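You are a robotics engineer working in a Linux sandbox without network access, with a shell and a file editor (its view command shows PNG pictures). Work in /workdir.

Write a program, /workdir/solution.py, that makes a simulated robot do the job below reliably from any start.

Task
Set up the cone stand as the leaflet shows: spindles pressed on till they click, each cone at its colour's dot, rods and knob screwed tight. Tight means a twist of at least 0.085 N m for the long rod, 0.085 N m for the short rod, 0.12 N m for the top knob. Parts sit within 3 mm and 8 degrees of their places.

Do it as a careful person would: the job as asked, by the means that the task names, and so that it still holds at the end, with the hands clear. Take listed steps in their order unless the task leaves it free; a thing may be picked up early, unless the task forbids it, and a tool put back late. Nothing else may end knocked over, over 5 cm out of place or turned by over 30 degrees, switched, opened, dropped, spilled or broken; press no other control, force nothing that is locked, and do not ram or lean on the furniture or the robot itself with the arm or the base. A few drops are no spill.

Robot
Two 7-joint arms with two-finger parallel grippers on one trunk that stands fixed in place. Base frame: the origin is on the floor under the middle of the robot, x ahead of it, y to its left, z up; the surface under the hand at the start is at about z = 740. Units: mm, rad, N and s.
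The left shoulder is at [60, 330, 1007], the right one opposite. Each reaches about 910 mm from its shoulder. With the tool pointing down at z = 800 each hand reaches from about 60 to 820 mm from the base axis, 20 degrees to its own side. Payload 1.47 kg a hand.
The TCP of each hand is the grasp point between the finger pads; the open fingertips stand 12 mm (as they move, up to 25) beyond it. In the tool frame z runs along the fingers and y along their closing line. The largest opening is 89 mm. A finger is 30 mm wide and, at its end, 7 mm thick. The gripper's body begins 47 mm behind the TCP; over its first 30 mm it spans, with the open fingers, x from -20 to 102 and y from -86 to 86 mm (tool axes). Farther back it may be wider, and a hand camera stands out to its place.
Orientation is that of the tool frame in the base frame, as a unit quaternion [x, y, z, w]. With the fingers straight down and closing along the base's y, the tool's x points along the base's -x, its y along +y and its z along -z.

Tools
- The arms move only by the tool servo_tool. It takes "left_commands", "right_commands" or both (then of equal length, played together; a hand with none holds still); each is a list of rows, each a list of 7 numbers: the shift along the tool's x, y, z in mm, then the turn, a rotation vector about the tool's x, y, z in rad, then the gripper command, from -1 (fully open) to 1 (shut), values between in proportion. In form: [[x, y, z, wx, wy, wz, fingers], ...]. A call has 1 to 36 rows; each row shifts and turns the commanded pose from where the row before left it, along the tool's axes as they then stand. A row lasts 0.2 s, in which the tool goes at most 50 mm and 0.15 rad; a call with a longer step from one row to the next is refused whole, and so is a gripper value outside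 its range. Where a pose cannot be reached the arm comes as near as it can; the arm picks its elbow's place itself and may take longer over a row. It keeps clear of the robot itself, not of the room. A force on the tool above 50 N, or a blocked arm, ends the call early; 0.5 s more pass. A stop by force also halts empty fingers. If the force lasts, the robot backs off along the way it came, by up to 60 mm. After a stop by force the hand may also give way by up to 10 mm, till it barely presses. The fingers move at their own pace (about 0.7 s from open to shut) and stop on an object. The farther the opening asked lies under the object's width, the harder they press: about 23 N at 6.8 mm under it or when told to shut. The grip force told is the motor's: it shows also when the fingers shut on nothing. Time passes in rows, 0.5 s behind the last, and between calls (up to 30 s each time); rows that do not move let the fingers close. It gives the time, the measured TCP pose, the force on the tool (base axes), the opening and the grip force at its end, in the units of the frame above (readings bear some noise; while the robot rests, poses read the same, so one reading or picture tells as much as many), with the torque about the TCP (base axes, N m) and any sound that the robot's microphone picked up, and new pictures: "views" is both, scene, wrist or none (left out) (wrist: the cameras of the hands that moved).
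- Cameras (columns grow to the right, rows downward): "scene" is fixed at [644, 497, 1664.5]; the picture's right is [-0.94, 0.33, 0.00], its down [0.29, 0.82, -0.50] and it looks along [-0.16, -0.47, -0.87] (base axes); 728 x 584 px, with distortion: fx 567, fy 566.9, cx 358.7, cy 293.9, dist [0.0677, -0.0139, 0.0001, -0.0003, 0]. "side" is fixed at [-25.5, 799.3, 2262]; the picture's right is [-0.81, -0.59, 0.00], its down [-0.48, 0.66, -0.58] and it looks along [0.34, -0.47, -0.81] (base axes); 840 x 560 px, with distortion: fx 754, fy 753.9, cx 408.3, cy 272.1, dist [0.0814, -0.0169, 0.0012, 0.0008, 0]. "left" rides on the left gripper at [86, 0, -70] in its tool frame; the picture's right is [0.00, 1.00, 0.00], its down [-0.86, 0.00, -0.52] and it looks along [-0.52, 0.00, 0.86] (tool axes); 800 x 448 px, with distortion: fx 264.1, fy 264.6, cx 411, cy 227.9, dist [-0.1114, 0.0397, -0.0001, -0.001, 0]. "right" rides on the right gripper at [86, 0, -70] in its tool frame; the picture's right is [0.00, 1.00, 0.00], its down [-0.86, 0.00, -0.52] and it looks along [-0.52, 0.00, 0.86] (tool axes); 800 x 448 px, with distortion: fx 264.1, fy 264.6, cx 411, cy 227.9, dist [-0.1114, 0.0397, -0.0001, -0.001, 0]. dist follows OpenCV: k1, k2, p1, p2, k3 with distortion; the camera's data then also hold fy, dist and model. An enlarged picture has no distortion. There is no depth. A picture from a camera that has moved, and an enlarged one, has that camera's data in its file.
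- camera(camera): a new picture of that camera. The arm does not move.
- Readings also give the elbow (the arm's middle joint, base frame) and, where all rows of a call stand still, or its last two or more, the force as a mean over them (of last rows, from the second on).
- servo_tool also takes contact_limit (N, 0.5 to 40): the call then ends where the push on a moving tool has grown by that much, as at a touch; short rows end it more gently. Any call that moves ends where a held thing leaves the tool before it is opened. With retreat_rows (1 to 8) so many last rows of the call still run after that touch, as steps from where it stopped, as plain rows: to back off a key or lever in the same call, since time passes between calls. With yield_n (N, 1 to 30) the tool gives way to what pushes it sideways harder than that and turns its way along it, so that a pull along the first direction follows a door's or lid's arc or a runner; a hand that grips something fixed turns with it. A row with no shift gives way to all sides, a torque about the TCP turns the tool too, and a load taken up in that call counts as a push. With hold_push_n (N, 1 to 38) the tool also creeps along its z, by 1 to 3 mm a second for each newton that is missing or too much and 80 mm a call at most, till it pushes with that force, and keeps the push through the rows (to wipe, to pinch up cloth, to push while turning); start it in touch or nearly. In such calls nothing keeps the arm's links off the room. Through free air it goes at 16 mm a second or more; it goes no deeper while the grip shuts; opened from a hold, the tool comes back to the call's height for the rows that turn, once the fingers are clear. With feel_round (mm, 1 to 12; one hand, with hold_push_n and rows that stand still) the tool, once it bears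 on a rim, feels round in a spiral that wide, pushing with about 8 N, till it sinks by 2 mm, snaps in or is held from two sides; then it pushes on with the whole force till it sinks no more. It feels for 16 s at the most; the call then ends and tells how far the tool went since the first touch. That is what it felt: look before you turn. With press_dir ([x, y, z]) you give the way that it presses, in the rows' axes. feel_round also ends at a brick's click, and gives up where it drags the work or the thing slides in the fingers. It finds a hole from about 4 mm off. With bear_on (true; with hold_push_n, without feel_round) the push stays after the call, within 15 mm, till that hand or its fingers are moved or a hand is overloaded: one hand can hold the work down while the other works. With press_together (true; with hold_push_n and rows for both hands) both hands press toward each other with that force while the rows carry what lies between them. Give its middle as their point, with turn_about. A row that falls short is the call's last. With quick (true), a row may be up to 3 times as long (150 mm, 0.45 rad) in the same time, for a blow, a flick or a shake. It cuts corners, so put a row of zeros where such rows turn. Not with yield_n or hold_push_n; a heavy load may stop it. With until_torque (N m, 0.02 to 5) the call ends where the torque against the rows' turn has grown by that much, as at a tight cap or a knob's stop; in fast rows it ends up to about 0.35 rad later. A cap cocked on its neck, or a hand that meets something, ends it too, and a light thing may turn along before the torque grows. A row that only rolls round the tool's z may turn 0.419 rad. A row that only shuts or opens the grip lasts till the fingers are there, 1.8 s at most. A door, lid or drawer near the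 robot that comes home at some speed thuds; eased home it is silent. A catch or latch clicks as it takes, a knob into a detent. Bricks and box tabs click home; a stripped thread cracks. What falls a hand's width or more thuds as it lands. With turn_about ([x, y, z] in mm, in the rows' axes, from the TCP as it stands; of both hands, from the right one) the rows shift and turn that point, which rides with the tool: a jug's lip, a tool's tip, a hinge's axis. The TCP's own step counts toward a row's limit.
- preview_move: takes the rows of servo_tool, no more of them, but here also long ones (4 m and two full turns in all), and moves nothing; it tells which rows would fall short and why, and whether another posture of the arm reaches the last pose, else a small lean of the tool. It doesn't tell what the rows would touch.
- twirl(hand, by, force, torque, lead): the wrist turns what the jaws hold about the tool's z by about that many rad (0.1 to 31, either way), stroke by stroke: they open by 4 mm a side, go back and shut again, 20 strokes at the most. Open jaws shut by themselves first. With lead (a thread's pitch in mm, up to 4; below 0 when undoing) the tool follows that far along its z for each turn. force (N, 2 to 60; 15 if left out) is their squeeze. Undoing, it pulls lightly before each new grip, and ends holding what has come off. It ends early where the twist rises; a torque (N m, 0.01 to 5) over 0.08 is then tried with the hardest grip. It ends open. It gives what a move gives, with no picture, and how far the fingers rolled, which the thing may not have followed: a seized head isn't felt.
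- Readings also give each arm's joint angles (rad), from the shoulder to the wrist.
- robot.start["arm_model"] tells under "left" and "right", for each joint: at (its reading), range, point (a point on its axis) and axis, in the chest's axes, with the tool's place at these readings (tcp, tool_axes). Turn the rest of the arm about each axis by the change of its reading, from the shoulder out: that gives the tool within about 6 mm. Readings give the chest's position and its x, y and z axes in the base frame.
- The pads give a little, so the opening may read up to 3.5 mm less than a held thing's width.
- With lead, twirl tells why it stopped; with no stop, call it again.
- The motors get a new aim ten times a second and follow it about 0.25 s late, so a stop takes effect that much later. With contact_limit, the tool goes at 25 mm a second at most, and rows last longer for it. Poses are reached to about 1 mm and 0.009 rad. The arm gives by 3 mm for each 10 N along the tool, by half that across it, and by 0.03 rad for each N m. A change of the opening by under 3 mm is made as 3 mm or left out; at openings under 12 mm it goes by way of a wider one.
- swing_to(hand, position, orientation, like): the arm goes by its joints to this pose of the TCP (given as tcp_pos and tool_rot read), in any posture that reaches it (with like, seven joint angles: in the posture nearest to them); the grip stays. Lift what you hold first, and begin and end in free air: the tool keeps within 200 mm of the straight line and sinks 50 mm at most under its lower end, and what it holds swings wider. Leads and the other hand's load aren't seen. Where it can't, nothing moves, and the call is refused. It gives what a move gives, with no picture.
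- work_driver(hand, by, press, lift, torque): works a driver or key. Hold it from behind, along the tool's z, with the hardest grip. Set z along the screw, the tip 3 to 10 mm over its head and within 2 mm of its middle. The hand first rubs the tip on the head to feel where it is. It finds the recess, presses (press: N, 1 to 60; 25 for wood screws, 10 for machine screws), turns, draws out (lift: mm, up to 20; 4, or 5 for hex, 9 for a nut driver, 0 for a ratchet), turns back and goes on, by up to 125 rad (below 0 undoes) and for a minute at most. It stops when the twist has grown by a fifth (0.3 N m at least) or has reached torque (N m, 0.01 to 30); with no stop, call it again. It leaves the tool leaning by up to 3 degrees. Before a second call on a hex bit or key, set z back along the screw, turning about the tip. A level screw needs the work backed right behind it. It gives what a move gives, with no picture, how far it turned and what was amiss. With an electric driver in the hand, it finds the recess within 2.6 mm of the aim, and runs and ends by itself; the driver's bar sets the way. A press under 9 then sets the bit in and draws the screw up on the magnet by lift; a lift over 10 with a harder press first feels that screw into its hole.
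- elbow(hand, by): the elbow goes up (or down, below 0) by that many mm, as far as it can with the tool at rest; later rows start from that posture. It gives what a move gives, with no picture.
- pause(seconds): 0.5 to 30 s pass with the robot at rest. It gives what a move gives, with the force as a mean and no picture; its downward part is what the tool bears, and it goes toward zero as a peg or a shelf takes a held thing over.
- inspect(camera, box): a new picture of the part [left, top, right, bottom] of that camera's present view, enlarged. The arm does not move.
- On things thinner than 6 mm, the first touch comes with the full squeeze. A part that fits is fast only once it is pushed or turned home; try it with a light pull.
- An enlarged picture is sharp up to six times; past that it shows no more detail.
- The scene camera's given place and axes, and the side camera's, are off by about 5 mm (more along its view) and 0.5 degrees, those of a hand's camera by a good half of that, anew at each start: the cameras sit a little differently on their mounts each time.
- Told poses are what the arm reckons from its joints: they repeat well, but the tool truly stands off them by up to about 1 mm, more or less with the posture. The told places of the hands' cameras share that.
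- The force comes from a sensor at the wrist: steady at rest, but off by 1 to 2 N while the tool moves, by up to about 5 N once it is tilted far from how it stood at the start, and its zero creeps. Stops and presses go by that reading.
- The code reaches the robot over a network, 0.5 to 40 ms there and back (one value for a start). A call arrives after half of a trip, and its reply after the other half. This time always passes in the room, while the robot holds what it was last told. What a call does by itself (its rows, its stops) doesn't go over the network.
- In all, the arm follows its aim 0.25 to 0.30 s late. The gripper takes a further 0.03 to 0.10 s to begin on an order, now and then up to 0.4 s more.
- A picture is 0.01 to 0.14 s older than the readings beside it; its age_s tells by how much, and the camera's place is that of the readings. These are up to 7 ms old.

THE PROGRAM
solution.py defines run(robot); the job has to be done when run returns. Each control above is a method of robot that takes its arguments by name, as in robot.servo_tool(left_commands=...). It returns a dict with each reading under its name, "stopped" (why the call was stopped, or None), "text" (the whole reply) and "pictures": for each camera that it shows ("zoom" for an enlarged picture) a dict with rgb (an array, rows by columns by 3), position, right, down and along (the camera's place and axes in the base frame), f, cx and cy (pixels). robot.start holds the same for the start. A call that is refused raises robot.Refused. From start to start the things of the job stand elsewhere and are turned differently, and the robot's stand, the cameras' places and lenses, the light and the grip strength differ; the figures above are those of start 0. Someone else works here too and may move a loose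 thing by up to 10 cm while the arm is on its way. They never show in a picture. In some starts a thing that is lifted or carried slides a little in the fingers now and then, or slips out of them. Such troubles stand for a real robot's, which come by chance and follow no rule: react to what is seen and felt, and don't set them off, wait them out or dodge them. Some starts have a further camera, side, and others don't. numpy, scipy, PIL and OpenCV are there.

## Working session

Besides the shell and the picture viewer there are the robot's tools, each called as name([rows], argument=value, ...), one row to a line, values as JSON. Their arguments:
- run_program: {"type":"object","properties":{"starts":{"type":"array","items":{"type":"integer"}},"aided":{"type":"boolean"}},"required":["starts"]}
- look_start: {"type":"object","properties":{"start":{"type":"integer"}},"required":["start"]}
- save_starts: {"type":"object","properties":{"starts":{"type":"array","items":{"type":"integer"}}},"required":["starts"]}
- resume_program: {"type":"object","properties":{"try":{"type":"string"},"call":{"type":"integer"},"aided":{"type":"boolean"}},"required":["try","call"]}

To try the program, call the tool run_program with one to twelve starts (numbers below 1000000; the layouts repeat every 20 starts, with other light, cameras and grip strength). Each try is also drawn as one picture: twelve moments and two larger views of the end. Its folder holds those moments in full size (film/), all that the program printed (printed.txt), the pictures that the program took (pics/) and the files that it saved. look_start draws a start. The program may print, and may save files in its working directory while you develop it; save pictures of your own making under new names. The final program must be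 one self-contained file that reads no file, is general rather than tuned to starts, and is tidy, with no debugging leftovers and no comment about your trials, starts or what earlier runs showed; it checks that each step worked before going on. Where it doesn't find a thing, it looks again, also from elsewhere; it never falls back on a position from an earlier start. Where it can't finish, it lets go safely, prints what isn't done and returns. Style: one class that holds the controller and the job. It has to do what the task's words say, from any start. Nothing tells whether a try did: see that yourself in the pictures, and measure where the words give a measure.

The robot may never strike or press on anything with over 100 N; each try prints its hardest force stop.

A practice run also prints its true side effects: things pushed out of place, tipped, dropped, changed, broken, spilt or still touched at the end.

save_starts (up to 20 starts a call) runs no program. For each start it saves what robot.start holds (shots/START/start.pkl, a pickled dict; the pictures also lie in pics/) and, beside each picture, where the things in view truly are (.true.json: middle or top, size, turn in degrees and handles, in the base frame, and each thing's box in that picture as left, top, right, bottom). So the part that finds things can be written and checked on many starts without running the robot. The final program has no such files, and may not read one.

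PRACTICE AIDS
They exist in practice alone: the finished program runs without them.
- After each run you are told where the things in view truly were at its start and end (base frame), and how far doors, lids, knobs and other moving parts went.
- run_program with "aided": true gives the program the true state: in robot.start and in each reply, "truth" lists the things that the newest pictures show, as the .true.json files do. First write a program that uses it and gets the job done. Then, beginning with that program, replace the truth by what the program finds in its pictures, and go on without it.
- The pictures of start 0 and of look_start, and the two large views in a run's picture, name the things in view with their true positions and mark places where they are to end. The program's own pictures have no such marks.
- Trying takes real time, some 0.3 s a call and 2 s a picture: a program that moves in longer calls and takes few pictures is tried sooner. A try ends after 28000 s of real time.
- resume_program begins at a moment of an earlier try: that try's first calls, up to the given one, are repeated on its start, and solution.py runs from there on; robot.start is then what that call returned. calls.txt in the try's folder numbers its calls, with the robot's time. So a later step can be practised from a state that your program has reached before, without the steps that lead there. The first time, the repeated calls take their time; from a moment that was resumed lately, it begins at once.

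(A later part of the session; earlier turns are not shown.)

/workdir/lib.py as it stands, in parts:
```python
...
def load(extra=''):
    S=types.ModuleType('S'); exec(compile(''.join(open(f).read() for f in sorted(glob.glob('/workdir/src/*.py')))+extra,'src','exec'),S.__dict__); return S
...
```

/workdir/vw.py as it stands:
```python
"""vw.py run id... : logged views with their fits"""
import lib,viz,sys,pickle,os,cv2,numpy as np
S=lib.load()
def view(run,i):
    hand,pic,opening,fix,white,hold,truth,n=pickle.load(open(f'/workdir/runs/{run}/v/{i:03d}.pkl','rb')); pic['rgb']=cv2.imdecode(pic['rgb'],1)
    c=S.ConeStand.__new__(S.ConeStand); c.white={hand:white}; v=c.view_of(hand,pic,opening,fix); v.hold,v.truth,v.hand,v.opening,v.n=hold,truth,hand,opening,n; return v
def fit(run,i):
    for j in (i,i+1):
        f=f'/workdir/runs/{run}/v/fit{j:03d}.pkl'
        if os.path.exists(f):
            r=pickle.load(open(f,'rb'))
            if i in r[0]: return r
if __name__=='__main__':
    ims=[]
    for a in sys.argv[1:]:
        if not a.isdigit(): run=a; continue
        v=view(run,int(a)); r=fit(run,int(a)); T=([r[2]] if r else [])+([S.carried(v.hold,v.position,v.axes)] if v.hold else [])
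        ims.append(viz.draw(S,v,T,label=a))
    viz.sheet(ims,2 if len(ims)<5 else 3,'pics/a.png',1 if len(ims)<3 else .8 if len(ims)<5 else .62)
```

```bash
cd /workdir && W=150 ./lg 025_start19 170 520 | grep -v -E "swing|HOLD|^ +(pad|holder|cone|ring|knob|long|short)" | awk '!/servo/ || /cont=|hold=/' | head -70
```

```text
!!!!! MISHAP 170 the spindle slipped out of the fingers
===== recover 170
  settle spindle [47,48] play 1.5 d [-0.2 -2.5 -1. ] axis [-0.13,0.14,0.98] score 0.15 
===== survey 179
  plate [555.3 -76.4 754.8] 0.071 trays 2 walls 1
    spindle  [538.8 292.3 754.1] [0.02,1.0,0.0] 0.66 
    spindle  [521.6 -60.5 764.3] [-0.26,0.96,-0.09] 0.61 
    spindle  [501.5 254.  754.8] [0.92,0.38,-0.06] 0.59 
    spindle  [663.9 194.4 749.7] [-0.99,0.09,-0.1] 0.59 
===== 259 spindle for the blue corner real 1210 
  plan left right [521.6 -60.5 764.3] [-0.26,0.96,-0.09] cost -12.1 {'floor': 754.81,'way': -1.0,'pitch': 0.25,'rock': 0.0,'cover': 19.0,'lift': 0.0} 
  settle spindle [69,70] play 0.7 d [ 0.2 -0.6  0. ] axis [-0.27,0.96,-0.09] score 0.43 
  settle spindle [71,72] play 6.0 d [-0.5  2.4 -6.3] axis [-0.28,0.96,-0.05] score 0.43 
284 servo l [520.3,-56.9,781.1] F [-0.2,-0.5,0.1] Tz -0.01 o 31.6 j -0.586 t 352 cont=5
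  settle spindle [73,74] play 2.0 d [-1.8 -0.1  0.2] axis [-0.0,-0.72,0.69] score 0.90 
303 servo r [429.5,-34.4,963.5] F [1.5,0.8,-0.9] Tz 0.16 o 23.9 j -0.314 t 374 cont=5
  settle stud [76] play 0 d [ 0.3 -0.1  0. ] axis [-0.0,0.0,1.0] score 0.67 
320 servo r [608.6,-121.3,818.7] F [0.0,-0.4,0.6] Tz -0.01 o 7.8 j -0.328 t 392 cont=4 STOP 8 (right hand): the force on the 
  rise 6.6 xy [-0.   0.5]
321 servo r [610.5,-120.5,808.6] F [-5.5,-2.7,16.1] Tz 0.0 o 7.8 j -0.328 t 394 hold=20 heard: snap
===== 323 spindle for the green corner real 1257 
  plan left right [501.5 254.  754.8] [0.92,0.38,-0.06] cost 1.1 {'floor': 746.81,'way': 1.0,'pitch': 0.0,'rock': 0.0,'cover': 19.0,'lift': 0.0} lean 
  settle spindle [77,78] play 0.7 d [ 0.9 -0.6  0.7] axis [0.92,0.39,-0.1] score 0.65 
344 servo l [505.4,254.4,774.0] F [-0.2,-0.2,0.5] Tz 0.0 o 31.6 j 0.562 t 419 cont=5
  settle spindle [79,80] play 2.0 d [ 0.1 -2.   1.8] axis [0.0,-0.7,0.71] score 0.85 
362 servo r [430.1,-35.3,965.6] F [1.2,0.7,-0.7] Tz 0.13 o 23.6 j -0.281 t 440 cont=5
  settle stud [82] play 0 d [0.  0.3 0. ] axis [-0.0,0.0,1.0] score 0.66 
379 servo r [601.0,-24.8,815.7] F [0.1,0.0,0.4] Tz 0.01 o 8.1 j -0.009 t 458 cont=4 STOP 9 (right hand): the force on the 
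  rise 3.5 xy [ 0.  -0.4]
380 servo r [603.8,-23.0,810.6] F [-2.9,-0.7,16.6] Tz 0.01 o 8.1 j -0.01 t 460 hold=20 heard: snap
===== 382 spindle for the red corner real 1295 
  plan left right [538.8 292.3 754.1] [0.02,1.0,0.0] cost 1.3 {'floor': 746.81,'way': -1.0,'pitch': 0.0,'rock': 0.0,'cover': 19.0,'lift': 0.0} lean 0 
  settle spindle [83,84] play 3.0 d [-0.4  0.1  0.1] axis [0.02,1.0,-0.0] score 0.68 
403 servo l [538.6,296.8,773.5] F [-0.5,-0.3,0.1] Tz 0.0 o 28.8 j -1.504 t 487 cont=5
  settle spindle [85,86] play 2.0 d [-1.6  1.  -0.1] axis [-0.0,-0.7,0.71] score 0.89 
423 servo r [428.5,-32.7,964.7] F [1.8,1.0,-1.0] Tz 0.18 o 23.6 j -0.29 t 510 cont=5
  settle stud [88] play 0 d [0.3 0.1 0. ] axis [-0.0,0.0,1.0] score 0.68 
439 servo r [510.1,-129.1,813.3] F [0.1,0.1,0.7] Tz -0.01 o 8.1 j 0.068 t 527 cont=4 STOP 9 (right hand): the force on the 
  rise 0.0 xy [-0.3 -0.1]
440 servo r [513.7,-127.8,807.5] F [-0.6,-1.9,15.5] Tz -0.01 o 8.1 j 0.072 t 529 hold=20
441 servo r [515.2,-127.8,805.8] F [-8.3,0.4,7.5] Tz -0.03 o 7.8 j 0.07 t 546 hold=24 feel=4 the right tool went since the first touch: [1.6,
442 servo r [519.8,-126.4,791.7] F [-10.1,-0.6,29.1] Tz -0.04 o 7.8 j 0.072 t 548 hold=32
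443 servo r [519.9,-126.3,791.5] F [-12.0,-1.6,33.8] Tz -0.03 o 7.8 j 0.072 t 549 hold=32
!!!!! MISHAP 445 the spindle for the red corner isn't fast
===== recover 445
  settle spindle [90,91] play 1.5 d [ 0.3 -0.1 -1.2] axis [0.0,-0.0,1.0] score 0.84 
===== survey 456
```

```bash
cd /workdir && W=170 ./lg 025_start19 424 445 | grep -v swing | tail -14;  W=170 ./lg 025_start19 456 760 | grep -v -E "swing|HOLD|^ +(pad|holder|cone|ring|knob|long|short|spindle)" | awk '!/servo/ || /cont=|hold=/' | head -30; grep -c snap runs/025_start19/log.txt; python3 vw.py 025_start19 88 90
```

```text
  settle stud [88] play 0 d [0.3 0.1 0. ] axis [-0.0,0.0,1.0] score 0.68 
436 servo r [510.5,-129.3,834.9] F [0.2,0.2,0.4] Tz -0.02 o 8.1 j 0.075 t 523
437 servo r [510.2,-129.0,835.9] F [-0.2,0.0,0.3] Tz -0.01 o 8.1 j 0.072 t 524
438 servo r [509.8,-129.6,835.0] F [-0.1,0.1,0.6] Tz -0.01 o 8.1 j 0.066 t 525
439 servo r [510.1,-129.1,813.3] F [0.1,0.1,0.7] Tz -0.01 o 8.1 j 0.068 t 527 cont=4 STOP 9 (right hand): the force on the 
  rise 0.0 xy [-0.3 -0.1]
440 servo r [513.7,-127.8,807.5] F [-0.6,-1.9,15.5] Tz -0.01 o 8.1 j 0.072 t 529 hold=20
441 servo r [515.2,-127.8,805.8] F [-8.3,0.4,7.5] Tz -0.03 o 7.8 j 0.07 t 546 hold=24 feel=4 the right tool went since the first touch: [1.6,
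442 servo r [519.8,-126.4,791.7] F [-10.1,-0.6,29.1] Tz -0.04 o 7.8 j 0.072 t 548 hold=32
443 servo r [519.9,-126.3,791.5] F [-12.0,-1.6,33.8] Tz -0.03 o 7.8 j 0.072 t 549 hold=32
444 servo r [519.4,-126.3,790.9] F [-0.1,0.2,0.2] Tz -0.01 o 23.6 j 0.075 t 551 heard: snap
445 servo r [517.9,-130.1,829.8] F [-0.2,0.3,0.2] Tz -0.01 o 23.6 j 0.084 t 553
!!!!! MISHAP 445 the spindle for the red corner isn't fast
===== recover 445
  plate [555.6 -76.4 754.8] 0.071 trays 2 walls 1
===== 536 spindle for the red corner real 1434 RESTING [ 0.3 -0.1 -1.2]
  plan right right [ 510.3 -129.   753.7] [0.0,-0.0,1.0] cost -12.0 {'spin': 3.49,'lean': 0.0} lean 0 True
  settle spindle [112] play 0.0 d [-0.2 -0.2  0. ] axis [0.0,-0.0,1.0] score 0.74 
544 servo r [509.9,-129.4,811.1] F [0.4,0.4,0.7] Tz -0.01 o 23.6 j 0.073 t 674 cont=5
546 servo r [512.1,-128.5,806.3] F [-4.7,-2.7,16.1] Tz 0.0 o 7.8 j 0.072 t 677 hold=20
547 servo r [512.3,-129.0,791.1] F [2.6,2.1,14.2] Tz -0.03 o 7.8 j 0.082 t 696 hold=24 feel=4 the right tool went since the first touch: [0.3,
548 servo r [512.3,-128.9,790.9] F [-4.7,-2.5,31.8] Tz -0.02 o 7.8 j 0.084 t 698 hold=32
549 servo r [512.3,-129.0,790.8] F [-7.2,-2.3,34.4] Tz 0.01 o 7.8 j 0.082 t 699 hold=32
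!!!!! MISHAP 551 the spindle for the red corner isn't fast
===== recover 551
  settle spindle [114,115] play 1.5 d [ 0.5 -0.1 -1.3] axis [0.0,-0.0,1.0] score 0.86 
===== survey 562
  plate [554.8 -76.9 754.8] 0.070 trays 2 walls 1
===== 642 spindle for the red corner real 1529 RESTING [ 0.5 -0.1 -1.3]
  plan right right [ 509.7 -129.4  753.5] [0.0,-0.0,1.0] cost -12.1 {'spin': 3.49,'lean': 0.0} lean 0 True
  settle spindle [136] play 0.0 d [-0.5 -0.2  0. ] axis [0.0,-0.0,1.0] score 0.72 
650 servo r [509.4,-129.1,811.0] F [0.3,0.0,0.5] Tz -0.02 o 23.6 j 0.063 t 826 cont=5
652 servo r [511.0,-129.1,805.3] F [-3.4,-4.6,17.1] Tz -0.01 o 7.8 j 0.065 t 829 hold=20
653 servo r [511.8,-129.0,791.0] F [0.6,-0.6,0.6] Tz -0.03 o 7.8 j 0.063 t 843 hold=24 feel=4 the right tool went since the first touch: [0.8,STOP 6 (right hand): it sank
654 servo r [512.0,-129.0,790.8] F [-14.1,-7.2,33.0] Tz -0.03 o 7.8 j 0.063 t 844 hold=32
655 servo r [512.0,-129.0,790.8] F [-14.4,-7.4,33.4] Tz 0.0 o 7.8 j 0.063 t 846 hold=32
!!!!! MISHAP 657 the spindle for the red corner isn't fast
===== recover 657
  settle spindle [138,139] play 1.5 d [-0.4  0.  -1.3] axis [0.0,-0.0,1.0] score 0.85 
===== survey 668
  plate [554.8 -76.8 754.8] 0.069 trays 2 walls 1
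===== 748 spindle for the red corner real 1636 RESTING [ 0.6  0.  -1.3]
  plan right right [ 509.7 -129.2  753.5] [0.0,-0.0,1.0] cost -12.1 {'spin': 3.49,'lean': 0.0} lean 0 True
  settle spindle [160] play 0.0 d [-0.8 -0.3  0. ] axis [0.0,-0.0,1.0] score 0.72 
3
```

View /workdir/pics/a.png

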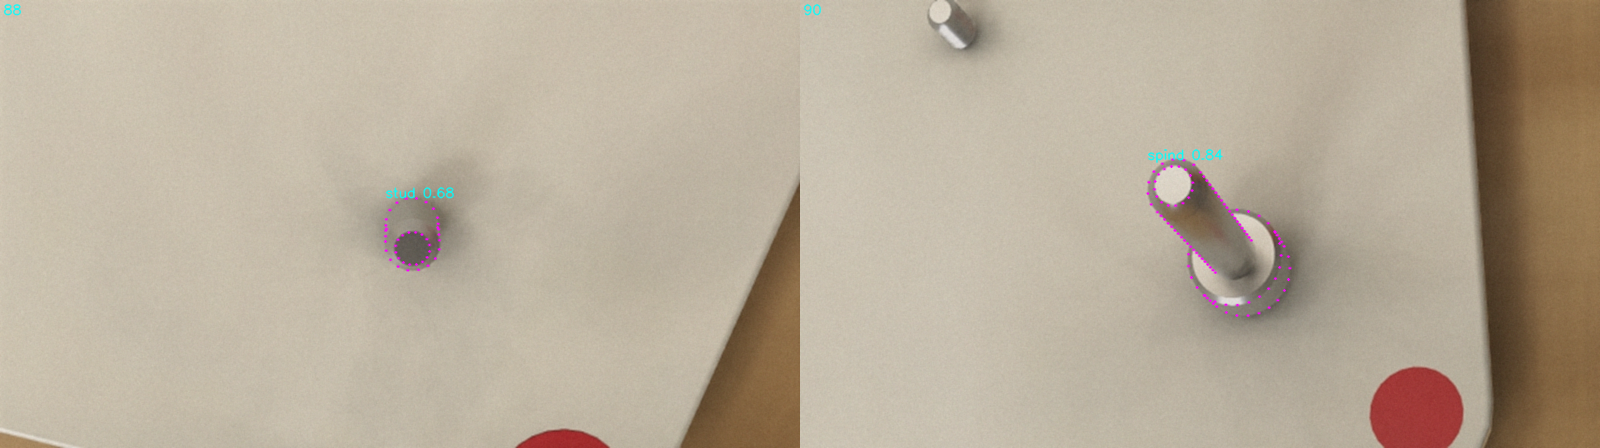

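```bash
cd /workdir && for r in 19 9 16 18; do echo "-- $r"; awk '/===== [0-9]+ pad/{exit} /cont=4/{p=1} /=====/{p=0} p' runs/025_start$r/log.txt | grep servo | head -20 | sed -E 's/Tz [-0-9.]+ //; s/j [-0-9.]+ t [0-9]+//; s/stopped in row.*//; s/the (left|right) tool went since the first touch.{8}//; s/, /,/g; s/servo //' | cut -c1-100; done
```

```text
-- 19
320 r [608.6,-121.3,818.7] F [0.0,-0.4,0.6] o 7.8  cont=4 
321 r [610.5,-120.5,808.6] F [-5.5,-2.7,16.1] o 7.8  hold=20 heard: snap
322 r [609.9,-121.0,808.7] F [-0.2,-0.3,0.6] o 23.6 
323 r [608.2,-121.1,854.3] F [-0.3,-0.2,0.2] o 23.6 
379 r [601.0,-24.8,815.7] F [0.1,0.0,0.4] o 8.1  cont=4 
380 r [603.8,-23.0,810.6] F [-2.9,-0.7,16.6] o 8.1  hold=20 heard: snap
381 r [603.0,-23.4,810.4] F [-0.1,0.4,0.4] o 23.6 
382 r [600.7,-25.1,853.9] F [0.0,-0.2,0.4] o 23.6 
439 r [510.1,-129.1,813.3] F [0.1,0.1,0.7] o 8.1  cont=4 
440 r [513.7,-127.8,807.5] F [-0.6,-1.9,15.5] o 8.1  hold=20
441 r [515.2,-127.8,805.8] F [-8.3,0.4,7.5] o 7.8  hold=24 feel=4 the right tool went since the firs
442 r [519.8,-126.4,791.7] F [-10.1,-0.6,29.1] o 7.8  hold=32
443 r [519.9,-126.3,791.5] F [-12.0,-1.6,33.8] o 7.8  hold=32
444 r [519.4,-126.3,790.9] F [-0.1,0.2,0.2] o 23.6  heard: snap
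445 r [517.9,-130.1,829.8] F [-0.2,0.3,0.2] o 23.6 
-- 9
178 r [555.5,-34.0,819.3] F [0.2,-0.1,-0.3] o 8.0  cont=4 
179 r [557.1,-32.7,810.6] F [-3.3,-1.4,17.9] o 8.0  hold=20 heard: snap
180 r [556.3,-33.0,810.7] F [0.1,-0.1,-0.2] o 23.6 
181 r [554.2,-34.8,854.5] F [0.1,0.1,-0.3] o 23.6 
238 r [554.9,63.7,812.9] F [1.1,0.5,0.3] o 8.0  cont=4 
239 r [556.9,65.4,809.4] F [-4.0,-2.7,17.7] o 8.0  hold=20 heard: snap
240 r [556.2,64.5,809.7] F [0.3,-0.2,-0.2] o 23.6 
241 r [555.5,62.3,852.7] F [0.3,-0.1,-0.4] o 23.6 
299 r [458.0,-34.6,817.2] F [0.4,-0.2,-0.3] o 8.0  cont=4 
300 r [458.1,-33.6,809.5] F [-5.8,-3.6,18.3] o 7.7  hold=20 heard: snap
301 r [457.9,-33.8,809.3] F [0.1,0.0,0.0] o 23.6 
302 r [458.1,-35.3,856.5] F [0.2,-0.2,-0.2] o 23.6 
363 r [458.1,64.8,813.3] F [0.5,-0.2,0.7] o 8.0  cont=4 
364 r [459.9,66.0,810.9] F [-3.7,-4.9,19.1] o 8.0  hold=20 heard: snap
365 r [459.1,65.4,810.9] F [0.3,-0.3,0.1] o 23.6 
366 r [457.4,64.1,855.3] F [0.4,-0.3,0.4] o 23.6 
-- 16
179 r [605.5,-73.3,813.4] F [0.0,0.8,0.8] o 8.1  cont=4 
180 r [607.6,-72.0,810.1] F [-6.2,-1.8,18.2] o 7.6  hold=20 heard: snap
181 r [607.0,-72.3,810.1] F [-0.4,0.3,0.7] o 23.5 
182 r [605.1,-73.5,854.1] F [-0.1,0.8,0.4] o 23.5 
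240 r [594.9,24.1,818.4] F [-0.4,0.6,0.8] o 8.1  cont=4 
241 r [597.3,25.3,810.9] F [-4.1,-3.6,18.6] o 7.6  hold=20 heard: snap
242 r [596.4,25.0,811.1] F [0.0,0.4,0.6] o 23.5 
243 r [593.8,24.1,854.0] F [0.0,0.4,0.4] o 23.5 
303 r [508.6,-82.9,813.3] F [0.1,0.6,1.6] o 7.6  cont=4 
304 r [510.9,-81.9,810.1] F [-4.2,-1.1,18.0] o 7.6  hold=20 heard: snap
305 r [509.9,-82.7,810.2] F [-0.3,0.6,0.4] o 23.5 
306 r [508.3,-83.4,855.7] F [-0.1,0.4,0.3] o 23.5 
362 r [497.2,13.8,818.0] F [0.0,0.3,0.7] o 8.1  cont=4 
363 r [499.2,15.1,810.1] F [-4.5,-4.9,18.7] o 7.6  hold=20 heard: snap
364 r [498.2,14.2,810.2] F [-0.3,0.3,0.7] o 23.5 
365 r [496.8,13.9,855.4] F [-0.6,0.0,0.4] o 23.5 
-- 18
149 l [551.0,13.0,812.7] F [-0.1,0.1,0.5] o 7.4  cont=4 
150 l [552.2,11.9,810.6] F [-6.1,4.5,19.7] o 7.4  hold=20 heard: snap
151 l [551.8,12.3,810.6] F [0.2,0.1,-0.1] o 23.8 
152 l [550.2,13.4,854.4] F [-0.2,-0.1,-0.3] o 23.8 
208 r [550.9,101.0,817.4] F [-0.2,-0.9,-0.3] o 8.2  cont=4 
209 r [552.7,106.8,815.9] F [-4.7,-1.0,18.7] o 8.2  hold=20
210 r [551.3,103.7,810.9] F [-0.6,-1.0,0.9] o 7.4  hold=24 feel=4 
211 r [552.3,108.9,799.9] F [-8.0,-4.8,21.9] o 7.4  hold=32
212 r [551.9,108.9,794.1] F [-1.9,-3.2,0.9] o 7.4  hold=32 heard: snap stops so far: 1,the hardest a
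213 r [552.5,109.5,794.2] F [0.0,-0.7,-0.5] o 23.8  stops so far: 1,the hardest at 50 N
214 r [551.9,108.2,850.7] F [0.0,-0.8,-0.7] o 23.8  stops so far: 1,the hardest at 50 N
271 r [453.0,14.3,817.7] F [0.0,-0.4,-0.7] o 8.2  cont=4 stops so far: 1,the hardest at 50 N 
272 r [454.7,15.9,811.3] F [-5.7,-6.3,20.6] o 8.2  hold=20 heard: snap stops so far: 1,the hardest a
273 r [454.0,15.3,811.3] F [0.2,-0.2,-0.3] o 23.8  stops so far: 1,the hardest at 50 N
274 r [452.9,14.7,855.1] F [0.0,-0.1,-0.3] o 23.8  stops so far: 1,the hardest at 50 N
333 r [454.4,112.4,818.3] F [0.1,-0.2,0.1] o 8.2  cont=4 stops so far: 1,the hardest at 50 N 
334 r [456.2,114.1,810.9] F [-3.4,-4.2,18.1] o 7.4  hold=20 stops so far: 1,the hardest at 50 N
335 r [457.1,112.0,810.0] F [-6.3,9.4,3.8] o 8.2  hold=24 feel=4 stops so far: 1,the hardest at 50 N
336 r [457.6,114.5,792.5] F [-10.0,6.0,16.9] o 7.4  hold=32 heard: snap stops so far: 1,the hardest 
337 r [457.9,114.5,792.5] F [0.2,-0.1,-0.3] o 23.8  stops so far: 1,the hardest at 50 N
```

```bash
cd /workdir && grep -E "long rod|survey|MISHAP" runs/025_start12/log.txt | cut -c1-150 | head -24; n=$(grep -m1 "settle long rod" runs/025_start12/log.txt | sed -E 's/.*rod \[([0-9]+).*/\1/'); python3 vw.py 025_start12 $n $((n+1)) $((n+2)) $((n+3))
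```

```text
===== survey 57
    long rod  [ 560.3 -260.5  746.1] [-0.0, -0.0, 1.0] 0.64 
!!!!! MISHAP 202 the spindle slipped out of the fingers
===== survey 217
    long rod  [ 560.5 -260.8  746.3] [-0.0, -0.0, 1.0] 0.68 
===== 722 long rod real 1581 
  settle long rod [122] play 0.0 d [-0.2  0.2  0. ] axis [-0.0, -0.0, 1.0] score 0.76 
  settle long rod [123] play 0.0 d [ 3.8  3.5 -0. ] axis [0.0, -0.0, 1.0] score 0.15 
  settle long rod [124, 125] play 6.0 d [ 2.  -0.1 -9.3] axis [0.04, -0.0, 1.0] score 0.19 
!!!!! MISHAP 754 the long rod isn't where it was
  settle long rod [127, 128] play 1.5 d [0.6 7.5 1. ] axis [0.06, -0.14, 0.99] score 0.09 
===== survey 764
    long rod  [ 351.6 -123.1  766.6] [-0.16, 0.93, -0.33] 0.49 6.0
===== 847 long rod real 1734 
  settle long rod [149, 150] play 6.0 d [-17.4   8.   -4.4] axis [-0.02, 0.95, -0.32] score 0.19 
  settle long rod [151, 152] play 6.0 d [-17.    7.7  -4.5] axis [-0.03, 0.95, -0.32] score 0.28 
!!!!! MISHAP 865 the long rod isn't where it was
  settle long rod [154, 155] play 1.5 d [0.5 0.8 2.1] axis [0.05, -0.07, 1.0] score 0.09 
===== survey 881
    long rod  [344.4  85.5 756. ] [-0.02, 0.99, -0.12] 0.43 
===== 964 long rod real 1860 
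  settle long rod [176, 177] play 0.7 d [-4.3  5.   1.1] axis [-0.02, 0.99, -0.16] score 0.18 
  settle long rod [178, 179] play 6.0 d [-4.2 -0.9 -2.6] axis [-0.02, 0.99, -0.15] score 0.19 
!!!!! MISHAP 981 the long rod isn't where it was
```

View /workdir/pics/a.png

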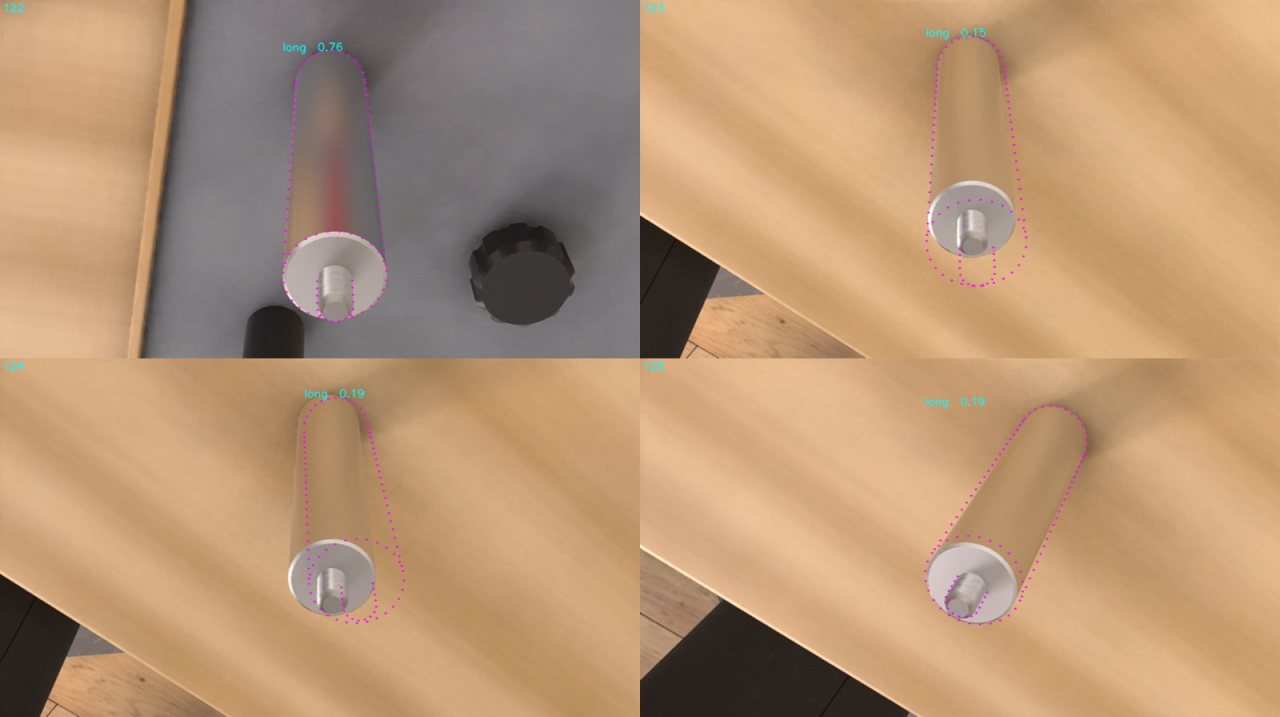

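```bash
cd /workdir && W=170 ./lg 025_start12 722 754 | awk '!/servo|swing/ || /cont=|hold=/ || NR>17' | head -30; grep -E "^ +(short|knob|ring|cone|plate)" runs/025_start12/log.txt | head -8
```

```text
  settle long rod [122] play 0.0 d [-0.2  0.2  0. ] axis [-0.0,-0.0,1.0] score 0.76 
736 servo r [560.0,-260.7,840.6] F [-0.2,0.1,0.4] Tz 0.03 o 36.0 j -0.017 t 1012 cont=5
  put_down
741 swing r [458.1,-30.1,950.3] F [0.3,-0.2,-0.2] Tz 0.02 o 17.6 j [0.6,0.1,0.0,2.0,0.0,1.1,0.3] t 1020
742 swing r [457.5,-29.6,864.3] F [-0.1,0.4,-0.1] Tz 0.02 o 17.6 j [0.6,0.2,0.0,2.1,-0.0,0.9,0.3] t 1021
744 servo r [457.8,-28.5,856.2] F [0.2,0.3,0.7] Tz 0.01 o 17.6 j 0.305 t 1024 cont=4 STOP 5 (right hand): the force on the 
745 servo r [456.9,-29.6,856.5] F [0.0,0.4,0.2] Tz 0.03 o 34.0 j 0.304 t 1025
746 servo r [456.7,-29.9,916.3] F [0.0,0.2,-0.3] Tz 0.0 o 34.0 j 0.302 t 1026
  plan right right [457.7 -28.4 761.9] [0.0,-0.0,1.0] cost 0.0 {'spin': 3.84,'lean': 0.0} lean 0 True
747 servo r [456.7,-29.9,915.9] F [0.0,0.4,0.5] Tz 0.01 o 36.8 j 0.302 t 1028
748 swing r [458.6,-28.2,929.3] F [0.2,0.1,0.0] Tz 0.01 o 36.8 j [0.6,0.1,0.1,2.0,-0.0,1.0,-0.0] t 1030
  settle long rod [123] play 0.0 d [ 3.8  3.5 -0. ] axis [0.0,-0.0,1.0] score 0.15 
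752 servo r [497.0,-74.9,953.8] F [0.1,0.2,0.3] Tz 0.02 o 36.8 j -0.168 t 1032
754 servo r [458.5,-27.9,928.5] F [0.1,0.1,0.1] Tz 0.02 o 36.8 j -0.04 t 1034
  settle long rod [124,125] play 6.0 d [ 2.  -0.1 -9.3] axis [0.04,-0.0,1.0] score 0.19 
!!!!! MISHAP 754 the long rod isn't where it was
===== recover 754
  plate [658.2 -85.7 754.1] -0.044 trays 2 walls 1
    cone blue [ 727.5 -311.3  740.1] [0.0, -0.0, 1.0] 0.96 
    cone red [ 627.8 -250.1  746. ] [-0.0, -0.0, 1.0] 0.96 
    cone yellow [ 797.8 -402.2  740. ] [0.0, -0.0, 1.0] 0.94 
    cone green [ 656.1 -496.3  746.1] [0.0, -0.0, 1.0] 0.91 
    ring  [ 512.8 -443.9  746.2] [0.0, 0.0, 1.0] 0.94 
    short rod  [ 479.6 -257.9  746.1] [-0.0, -0.0, 1.0] 0.83 
    knob  [ 517.2 -321.8  746.2] [-0.0, -0.0, 1.0] 0.81 
```

```bash
cd /workdir && grep -A1 "===== 722" runs/025_start12/log.txt | cut -c1-170; n=$(grep -m1 "MISHAP" runs/025_start16/log.txt | awk '{print $3}'); W=140 ./lg 025_start16 $((n-6)) $n; n=$(grep -m1 "MISHAP" runs/025_start10/log.txt | awk '{print $3}'); W=170 ./lg 025_start10 $((n-40)) $n | grep -v swing | tail -14
```

```text
===== 722 long rod real 1581 
  plan right right [ 560.5 -260.8  746.3] [-0.0, -0.0, 1.0] cost 40.0 {'spin': 3.32, 'lean': 0.0} lean 0 False
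369 swing r [405.0,206.4,817.8] F [-0.3,0.5,0.7] Tz 0.01 o 65.5 j [1.0,0.7,-0.0,1.4,0.0,1.0,1.0] t 450
  settle pad [66] play 0.0 d [-0.2  0.2  0. ] axis [-0.0,-0.0,1.0] score 0.88 
372 servo r [404.9,206.0,817.6] F [-0.6,0.2,0.6] Tz 0.0 o 65.5 j 0.995 t 452
373 servo r [404.9,206.1,817.5] F [-0.7,0.0,0.6] Tz 0.01 o 65.5 j 0.99 t 453
374 servo r [404.4,205.8,774.7] F [-0.6,-0.7,1.7] Tz -0.01 o 66.1 j 0.993 t 456 cont=5 STOP 10 (right hand): the force on the
375 servo r [404.1,206.2,821.8] F [-0.6,0.5,0.9] Tz 0.0 o 65.5 j 0.988 t 457
!!!!! MISHAP 375 the fingers met something beside the pad
===== recover 375
805 servo l [556.3,10.7,995.4] F [-1.4,0.9,-0.3] Tz -0.02 o 35.6 j 0.792 t 1081
===== 805 cone for the blue corner real 1658 
  plan left left [ 627.8 -201.9  740.2] [-0.0,-0.0,1.0] cost 3.2 {'spin': 2.44,'lean': -0.35} lean -20 True
806 servo l [556.5,10.8,995.1] F [-1.1,0.9,-0.3] Tz -0.01 o 58.4 j 0.792 t 1084
  settle cone [106] play 0.0 d [-1.8 -1.3 -0. ] axis [-0.0,-0.0,1.0] score 0.96 blue
812 servo l [620.3,-197.2,896.4] F [-1.2,1.0,-0.2] Tz 0.0 o 58.4 j 0.08 t 1092
813 servo l [619.4,-198.6,896.0] F [-1.3,1.2,-0.3] Tz 0.0 o 58.4 j 0.077 t 1092
814 servo l [619.3,-197.6,897.3] F [-1.4,1.0,-0.3] Tz 0.01 o 58.4 j 0.08 t 1093
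815 servo l [619.5,-197.5,823.3] F [-1.3,0.9,-0.1] Tz 0.03 o 58.4 j 0.087 t 1097 cont=5
816 servo l [619.5,-197.5,823.5] F [-1.4,1.0,-0.3] Tz 0.02 o 0.0 j 0.087 t 1098
817 servo l [619.5,-197.5,823.5] F [-1.4,1.2,-0.4] Tz 0.01 o 58.1 j 0.087 t 1099
818 servo l [619.4,-198.0,897.4] F [-1.5,1.2,-0.1] Tz 0.01 o 58.1 j 0.084 t 1100
!!!!! MISHAP 818 the fingers missed the cone
===== recover 818
```

```bash
cd /workdir && W=150 ./lg 025_start14 745 1100 | grep -v -E "servo|swing|HOLD|^ +(pad|holder|ring|knob|long|short|spindle)" | head -44; ls runs/025_start14/st | sort -n | tail -9 | tr '\n' ' '; cat lib.py | head -30
```

```text
===== 760 cone for the blue corner real 1609 
  plan right right [ 659.8 -363.2  739.8] [-0.0,-0.0,1.0] cost 0.3 {'spin': 3.14,'lean': 0.0} lean 0 True
  settle cone [102] play 0.0 d [-0.2  0.9  0. ] axis [-0.0,0.0,1.0] score 0.96 blue
!!!!! MISHAP 774 the cone slipped out of the fingers
===== recover 774
  settle cone [104,105] play 1.5 d [ 0.1 -0.2 -1.6] axis [-0.06,0.01,1.0] score 0.25 
===== survey 785
  plate [ 497.5 -125.8  753.8] 0.027 trays 2 walls 1
    cone red [ 571.9 -284.4  739.8] [0.0,0.0,1.0] 0.94 
    cone yellow [ 600.3 -453.6  740.1] [0.0,-0.0,1.0] 0.92 
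    cone green [ 464.9 -547.6  745.9] [0.0,0.0,1.0] 0.86 
    cone blue [ 815.5 -294.5  764.9] [0.31,-0.94,-0.1] 0.83 
===== 865 cone for the blue corner real 1710 
  plan right left [ 815.5 -294.5  764.9] [0.31,-0.94,-0.1] cost 70.0 {'floor': 739.84,'way': 1.0,'pitch': 0.25,'rock': 0.14,'cover': 42.0,'lift': 0.0}
  settle cone [126,127] play 0.7 d [ 5.7 -3.7  5.6] axis [0.19,-0.96,-0.2] score 0.21 blue
  settle cone [128,129] play 6.0 d [  7.8 -10.8   3.9] axis [0.21,-0.92,-0.34] score 0.49 blue
!!!!! MISHAP 879 the cone isn't where it was
===== recover 879
  settle cone [131,132] play 1.5 d [ 1.5 -1.1 -1.5] axis [-0.07,0.09,0.99] score 0.27 
===== survey 891
  plate [ 497.6 -125.6  753.8] 0.027 trays 2 walls 1
    cone red [ 571.7 -284.3  739.9] [0.0,0.0,1.0] 0.95 
    cone yellow [ 600.4 -453.5  740. ] [0.0,-0.0,1.0] 0.93 
    cone green [ 464.5 -547.4  745.9] [0.0,0.0,1.0] 0.86 
===== 971 cone for the blue corner real 1845 
!!!!! MISHAP 971 no cone for the blue corner is in sight
===== recover 971
  settle cone [154,155] play 1.5 d [-1.3  0.7 -1.2] axis [-0.06,0.07,1.0] score 0.26 
===== survey 980
  plate [ 497.8 -125.7  753.8] 0.026 trays 2 walls 1
    cone red [ 571.8 -284.3  739.8] [0.0,0.0,1.0] 0.95 
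    cone yellow [ 600.4 -453.6  740. ] [0.0,-0.0,1.0] 0.93 
    cone green [ 464.4 -547.7  745.9] [0.0,-0.0,1.0] 0.87 
    cone blue [ 828.6 -310.1  759.6] [0.08,-1.0,0.01] 0.75 
===== 1060 cone for the blue corner real 1925 
!!!!! MISHAP 1060 the cone for the blue corner is out of reach
===== recover 1060
  settle cone [177,178] play 1.5 d [-0.  -0.7 -1.6] axis [-0.06,0.08,0.99] score 0.28 
===== survey 1069
760.pkl 774.pkl 865.pkl 879.pkl 971.pkl 1060.pkl 1149.pkl 1238.pkl 1327.pkl import types,pickle,numpy as np,glob
np.set_printoptions(precision=2,suppress=True,linewidth=200)
def load(extra=''):
    S=types.ModuleType('S'); exec(compile(''.join(open(f).read() for f in sorted(glob.glob('/workdir/src/*.py')))+extra,'src','exec'),S.__dict__); return S
def views(S,run,fix=None):
    c=S.ConeStand.__new__(S.ConeStand)
    if fix is None:
        X,D=pickle.load(open('/workdir/cal1.pkl','rb')); fix={h:X[h]*[1,1,1,.01,.01,.01] for h in X}
    c.fix=fix
    return [c.view_of(*e) for e in pickle.load(open(f'/workdir/runs/{run}/log.pkl','rb'))]
import json
def truth(n):
    out={}
    for f in glob.glob(f'/workdir/shots/{n%20}/pics/*.true.json'):
        for e in json.load(open(f))['things']: out[(e['name'],tuple(e['centre']))]=e
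    return list(out.values())
def survey(S,run):
    fix,foot,yaw=pickle.load(open(f'/workdir/runs/{run}/cal.pkl','rb')); V=views(S,run,fix); tags,tr=pickle.load(open(f'/workdir/runs/{run}/tags.pkl','rb'))
    p=S.part('plate',foot,yaw=yaw)
    for h in S.SIDES:
        w=np.median([S.colour_at(v,S.on_plate(p,S.grid(60,15)*[1,1,0])) for v,g in zip(V,tags) if g=='cal' and v.hand==h and S.colour_at(v,S.on_plate(p,S.grid(60,15))) is not None],0)
        for v in V:
            if v.hand==h: v.white=w
    return [v for v,g in zip(V,tags) if g=='survey'],p,tr
```

```bash
cd /workdir && ls runs/025_start14/film/ | tr '\n' ' '; python3 - <<'E'
import cv2,pickle,glob
im=cv2.imread('/workdir/runs/025_start14/film.png'); print(im.shape)
for i in list(range(100,245,6)):
    try: d=pickle.load(open(f'/workdir/runs/025_start14/v/{i:03d}.pkl','rb'))
    except: continue
    for e in d[6] or []:
        if 'blue' in e['name']: print(d[7],e['centre'],e['tilt'],e['yaw'],end=' | ')
h=im.shape[0]; cv2.imwrite('/workdir/pics/a.png',im[int(h*0.55):])
E
```

```text
00_0s.png 01_48s.png 02_94s.png 03_178s.png 04_275s.png 05_427s.png 06_586s.png 07_762s.png 08_939s.png 09_1159s.png 10_1425s.png 11_1735s.png (1000, 1280, 3)
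695 [660.0, -363.0, 787.0] 0 -176.0 | 793 [830.0, -338.0, 761.0] 95 -165.0 | 814 [830.0, -338.0, 761.0] 95 -165.0 | 841 [830.0, -338.0, 761.0] 95 -165.0 | 862 [830.0, -338.0, 761.0] 95 -165.0 | 885 [832.0, -354.0, 760.0] 95 -175.0 | 910 [832.0, -354.0, 760.0] 95 -175.0 | 931 [832.0, -354.0, 760.0] 95 -175.0 | 958 [832.0, -354.0, 760.0] 95 -175.0 | 977 [832.0, -354.0, 760.0] 95 -175.0 | 1002 [832.0, -354.0, 760.0] 95 -175.0 | 1029 [832.0, -354.0, 760.0] 95 -175.0 | 1050 [832.0, -354.0, 760.0] 95 -175.0 | 1069 [832.0, -354.0, 760.0] 95 -175.0 | 1095 [832.0, -354.0, 760.0] 95 -175.0 | 1122 [832.0, -354.0, 760.0] 95 -175.0 | 1143 [832.0, -354.0, 760.0] 95 -175.0 | 1166 [832.0, -354.0, 760.0] 95 -175.0 | 1187 [832.0, -354.0, 760.0] 95 -175.0 | 1214 [832.0, -354.0, 760.0] 95 -175.0 | 1235 [832.0, -354.0, 760.0] 95 -175.0 | 1259 [832.0, -354.0, 760.0] 95 -175.0 | 1280 [832.0, -354.0, 760.0] 95 -175.0 | 1307 [832.0, -354.0, 760.0] 95 -175.0 | 1327 [832.0, -354.0, 760.0] 95 -175.0 | 
```

View /workdir/pics/a.png

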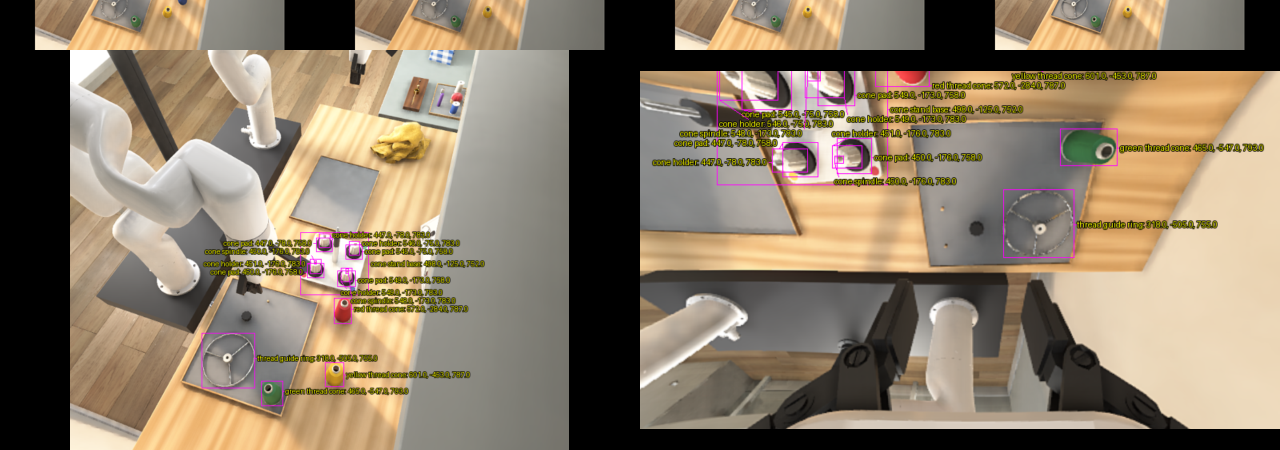

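```bash
cd /workdir && W=190 ./lg 025_start14 865 879 | grep -E "servo|swing" | sed -E 's/Tz [-0-9.]+ //' | tail -9; python3 vw.py 025_start14 126 127 128 129
```

```text
866 servo r [478.7,-162.0,996.6] F [0.1,-0.5,0.4] o 61.9 j 0.326 t 1145
867 swing r [591.3,-214.4,957.5] F [-0.1,-0.3,0.5] o 61.9 j [0.3,0.2,-0.0,1.9,0.0,0.9,0.7] t 1147
868 swing r [703.2,-266.7,919.9] F [-0.2,-0.3,2.4] o 62.4 j [0.1,0.5,-0.0,1.5,-0.1,0.9,1.1] t 1148
869 swing r [813.9,-317.9,879.9] F [0.1,-0.1,1.0] o 61.9 j [0.1,1.0,-0.0,0.8,-0.2,1.1,1.4] t 1150
870 swing r [822.6,-318.1,854.0] F [-1.1,-0.6,3.1] o 61.9 j [0.1,1.1,-0.1,0.7,-0.2,1.1,1.4] t 1151
873 servo r [759.8,-331.4,866.7] F [0.2,-0.5,1.2] o 61.9 j 1.456 t 1153
875 servo r [822.2,-318.1,852.5] F [-0.8,-0.7,2.6] o 61.9 j 1.408 t 1154
877 servo r [760.9,-331.5,867.0] F [0.1,-0.7,1.0] o 61.9 j 1.449 t 1156
879 servo r [822.7,-317.4,853.0] F [-0.3,-0.6,2.2] o 61.9 j 1.405 t 1157
```

View /workdir/pics/a.png

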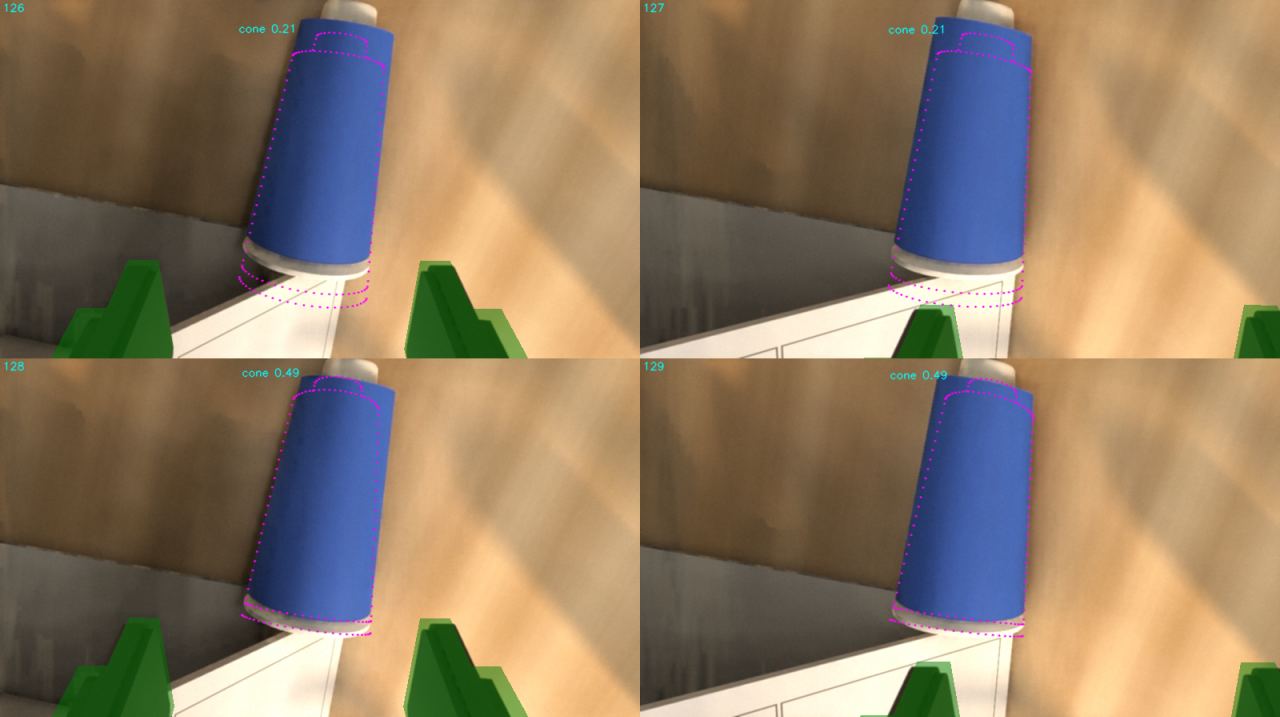

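```bash
cd /workdir && ls shots/14/pics; python3 - <<'E'
import json,glob,pickle,cv2,sys
sys.path.insert(0,'/workdir')
for f in glob.glob('/workdir/shots/14/pics/*scene*.true.json'):
    print([e['name'] for e in json.load(open(f))['things']])
st=pickle.load(open('/workdir/runs/025_start14/st/865.pkl','rb'))
print([w.round().tolist() for w in st['world'].walls])
import vw,viz
ims=[cv2.cvtColor(vw.view('025_start14',i).rgb,cv2.COLOR_RGB2BGR) for i in (116,117)]
a=cv2.imread(glob.glob('/workdir/shots/14/pics/*scene.png')[0]); a=cv2.resize(a,(int(a.shape[1]*896/a.shape[0]),896))
import numpy as np
cv2.imwrite('/workdir/pics/a.png',cv2.resize(np.hstack([a,np.vstack(ims)]),None,fx=.75,fy=.75,interpolation=cv2.INTER_AREA))
E
```

```text
000_left.json
000_left.png
000_left.true.json
000_right.json
000_right.png
000_right.true.json
000_scene.json
000_scene.png
000_scene.true.json
000_side.json
000_side.png
000_side.true.json
['cone stand base', 'cone pad', 'cone holder', 'yellow thread cone', 'cone pad', 'cone holder', 'red thread cone', 'cone pad', 'cone holder', 'green thread cone', 'cone pad', 'cone holder', 'blue thread cone', 'thread guide ring', 'cone spindle', 'cone spindle']
[[[645.0, -248.0], [649.0, -250.0], [661.0, -254.0], [819.0, -292.0], [853.0, -294.0], [863.0, -294.0], [887.0, -274.0], [891.0, -122.0], [891.0, 70.0], [889.0, 130.0], [883.0, 132.0], [753.0, 158.0], [731.0, 162.0], [723.0, 162.0], [721.0, 156.0], [715.0, 128.0], [713.0, 118.0], [707.0, 88.0], [669.0, -106.0], [645.0, -230.0]]]
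```

View /workdir/pics/a.png

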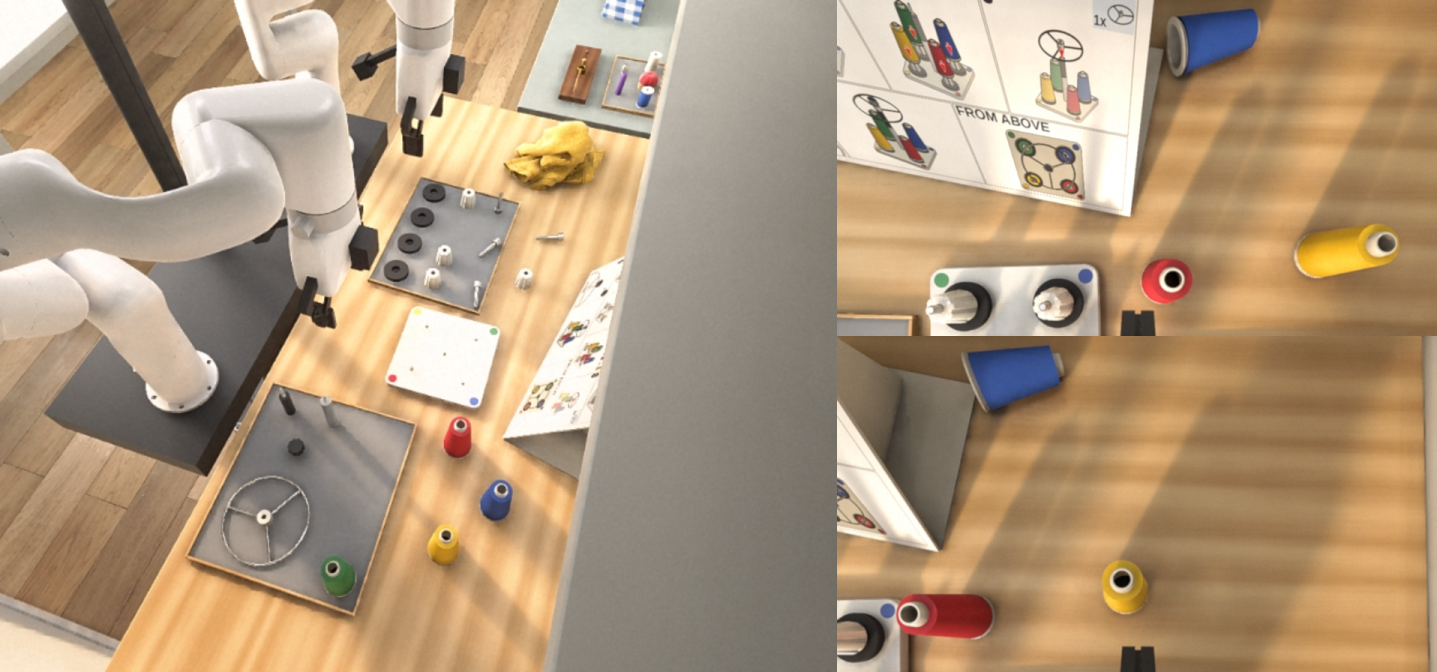

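```bash
cd /workdir && python3 - <<'E'
import json,glob,pickle,cv2,numpy as np
for n in range(20):
    st=pickle.load(open(f'/workdir/shots/{n}/start.pkl','rb'))
    print(n,{k:np.round(p['position']).astype(int).tolist() for k,p in st['pictures'].items() if k in('scene','side')},end='; ')
ims=[]
for n in range(20):
    a=cv2.imread(f'/workdir/shots/{n}/pics/000_scene.png'); a=cv2.resize(a,(300,240),interpolation=cv2.INTER_AREA); cv2.putText(a,str(n),(3,20),0,.7,(0,0,255),2); ims.append(a)
cv2.imwrite('/workdir/pics/a.png',np.vstack([np.hstack(ims[i:i+5]) for i in range(0,20,5)]))
E
```

```text
0 {'scene': [644, 497, 1664], 'side': [-26, 799, 2262]}; 1 {'scene': [142, 734, 1379], 'side': [-60, 1356, 1746]}; 2 {'scene': [567, 846, 1816], 'side': [-258, 849, 2101]}; 3 {'scene': [660, 1005, 1760], 'side': [-211, 1082, 2043]}; 4 {'scene': [644, 765, 1449], 'side': [-122, 1102, 2115]}; 5 {'scene': [72, 1013, 1642], 'side': [510, 1384, 1868]}; 6 {'scene': [764, 487, 1632], 'side': [176, -307, 2136]}; 7 {'scene': [668, 475, 1583], 'side': [292, -399, 1772]}; 8 {'scene': [570, 637, 1429], 'side': [-193, 690, 2210]}; 9 {'scene': [300, 1098, 1579], 'side': [185, 241, 1795]}; 10 {'scene': [85, 1099, 1548], 'side': [-172, 1847, 1977]}; 11 {'scene': [5, 1003, 1515], 'side': [854, 971, 1515]}; 12 {'scene': [445, 562, 1545], 'side': [376, 1040, 2128]}; 13 {'scene': [671, 1165, 2091], 'side': [83, -148, 2157]}; 14 {'scene': [616, -641, 1688], 'side': [400, 549, 1557]}; 15 {'scene': [759, 639, 1522], 'side': [140, 804, 1849]}; 16 {'scene': [302, 689, 1964], 'side': [164, -505, 1680]}; 17 {'scene': [717, 653, 1560], 'side': [-58, 1106, 2069]}; 18 {'scene': [-80, 1061, 1616], 'side': [314, 1504, 1830]}; 19 {'scene': [673, 484, 1626], 'side': [24, 926, 2197]}; 
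```

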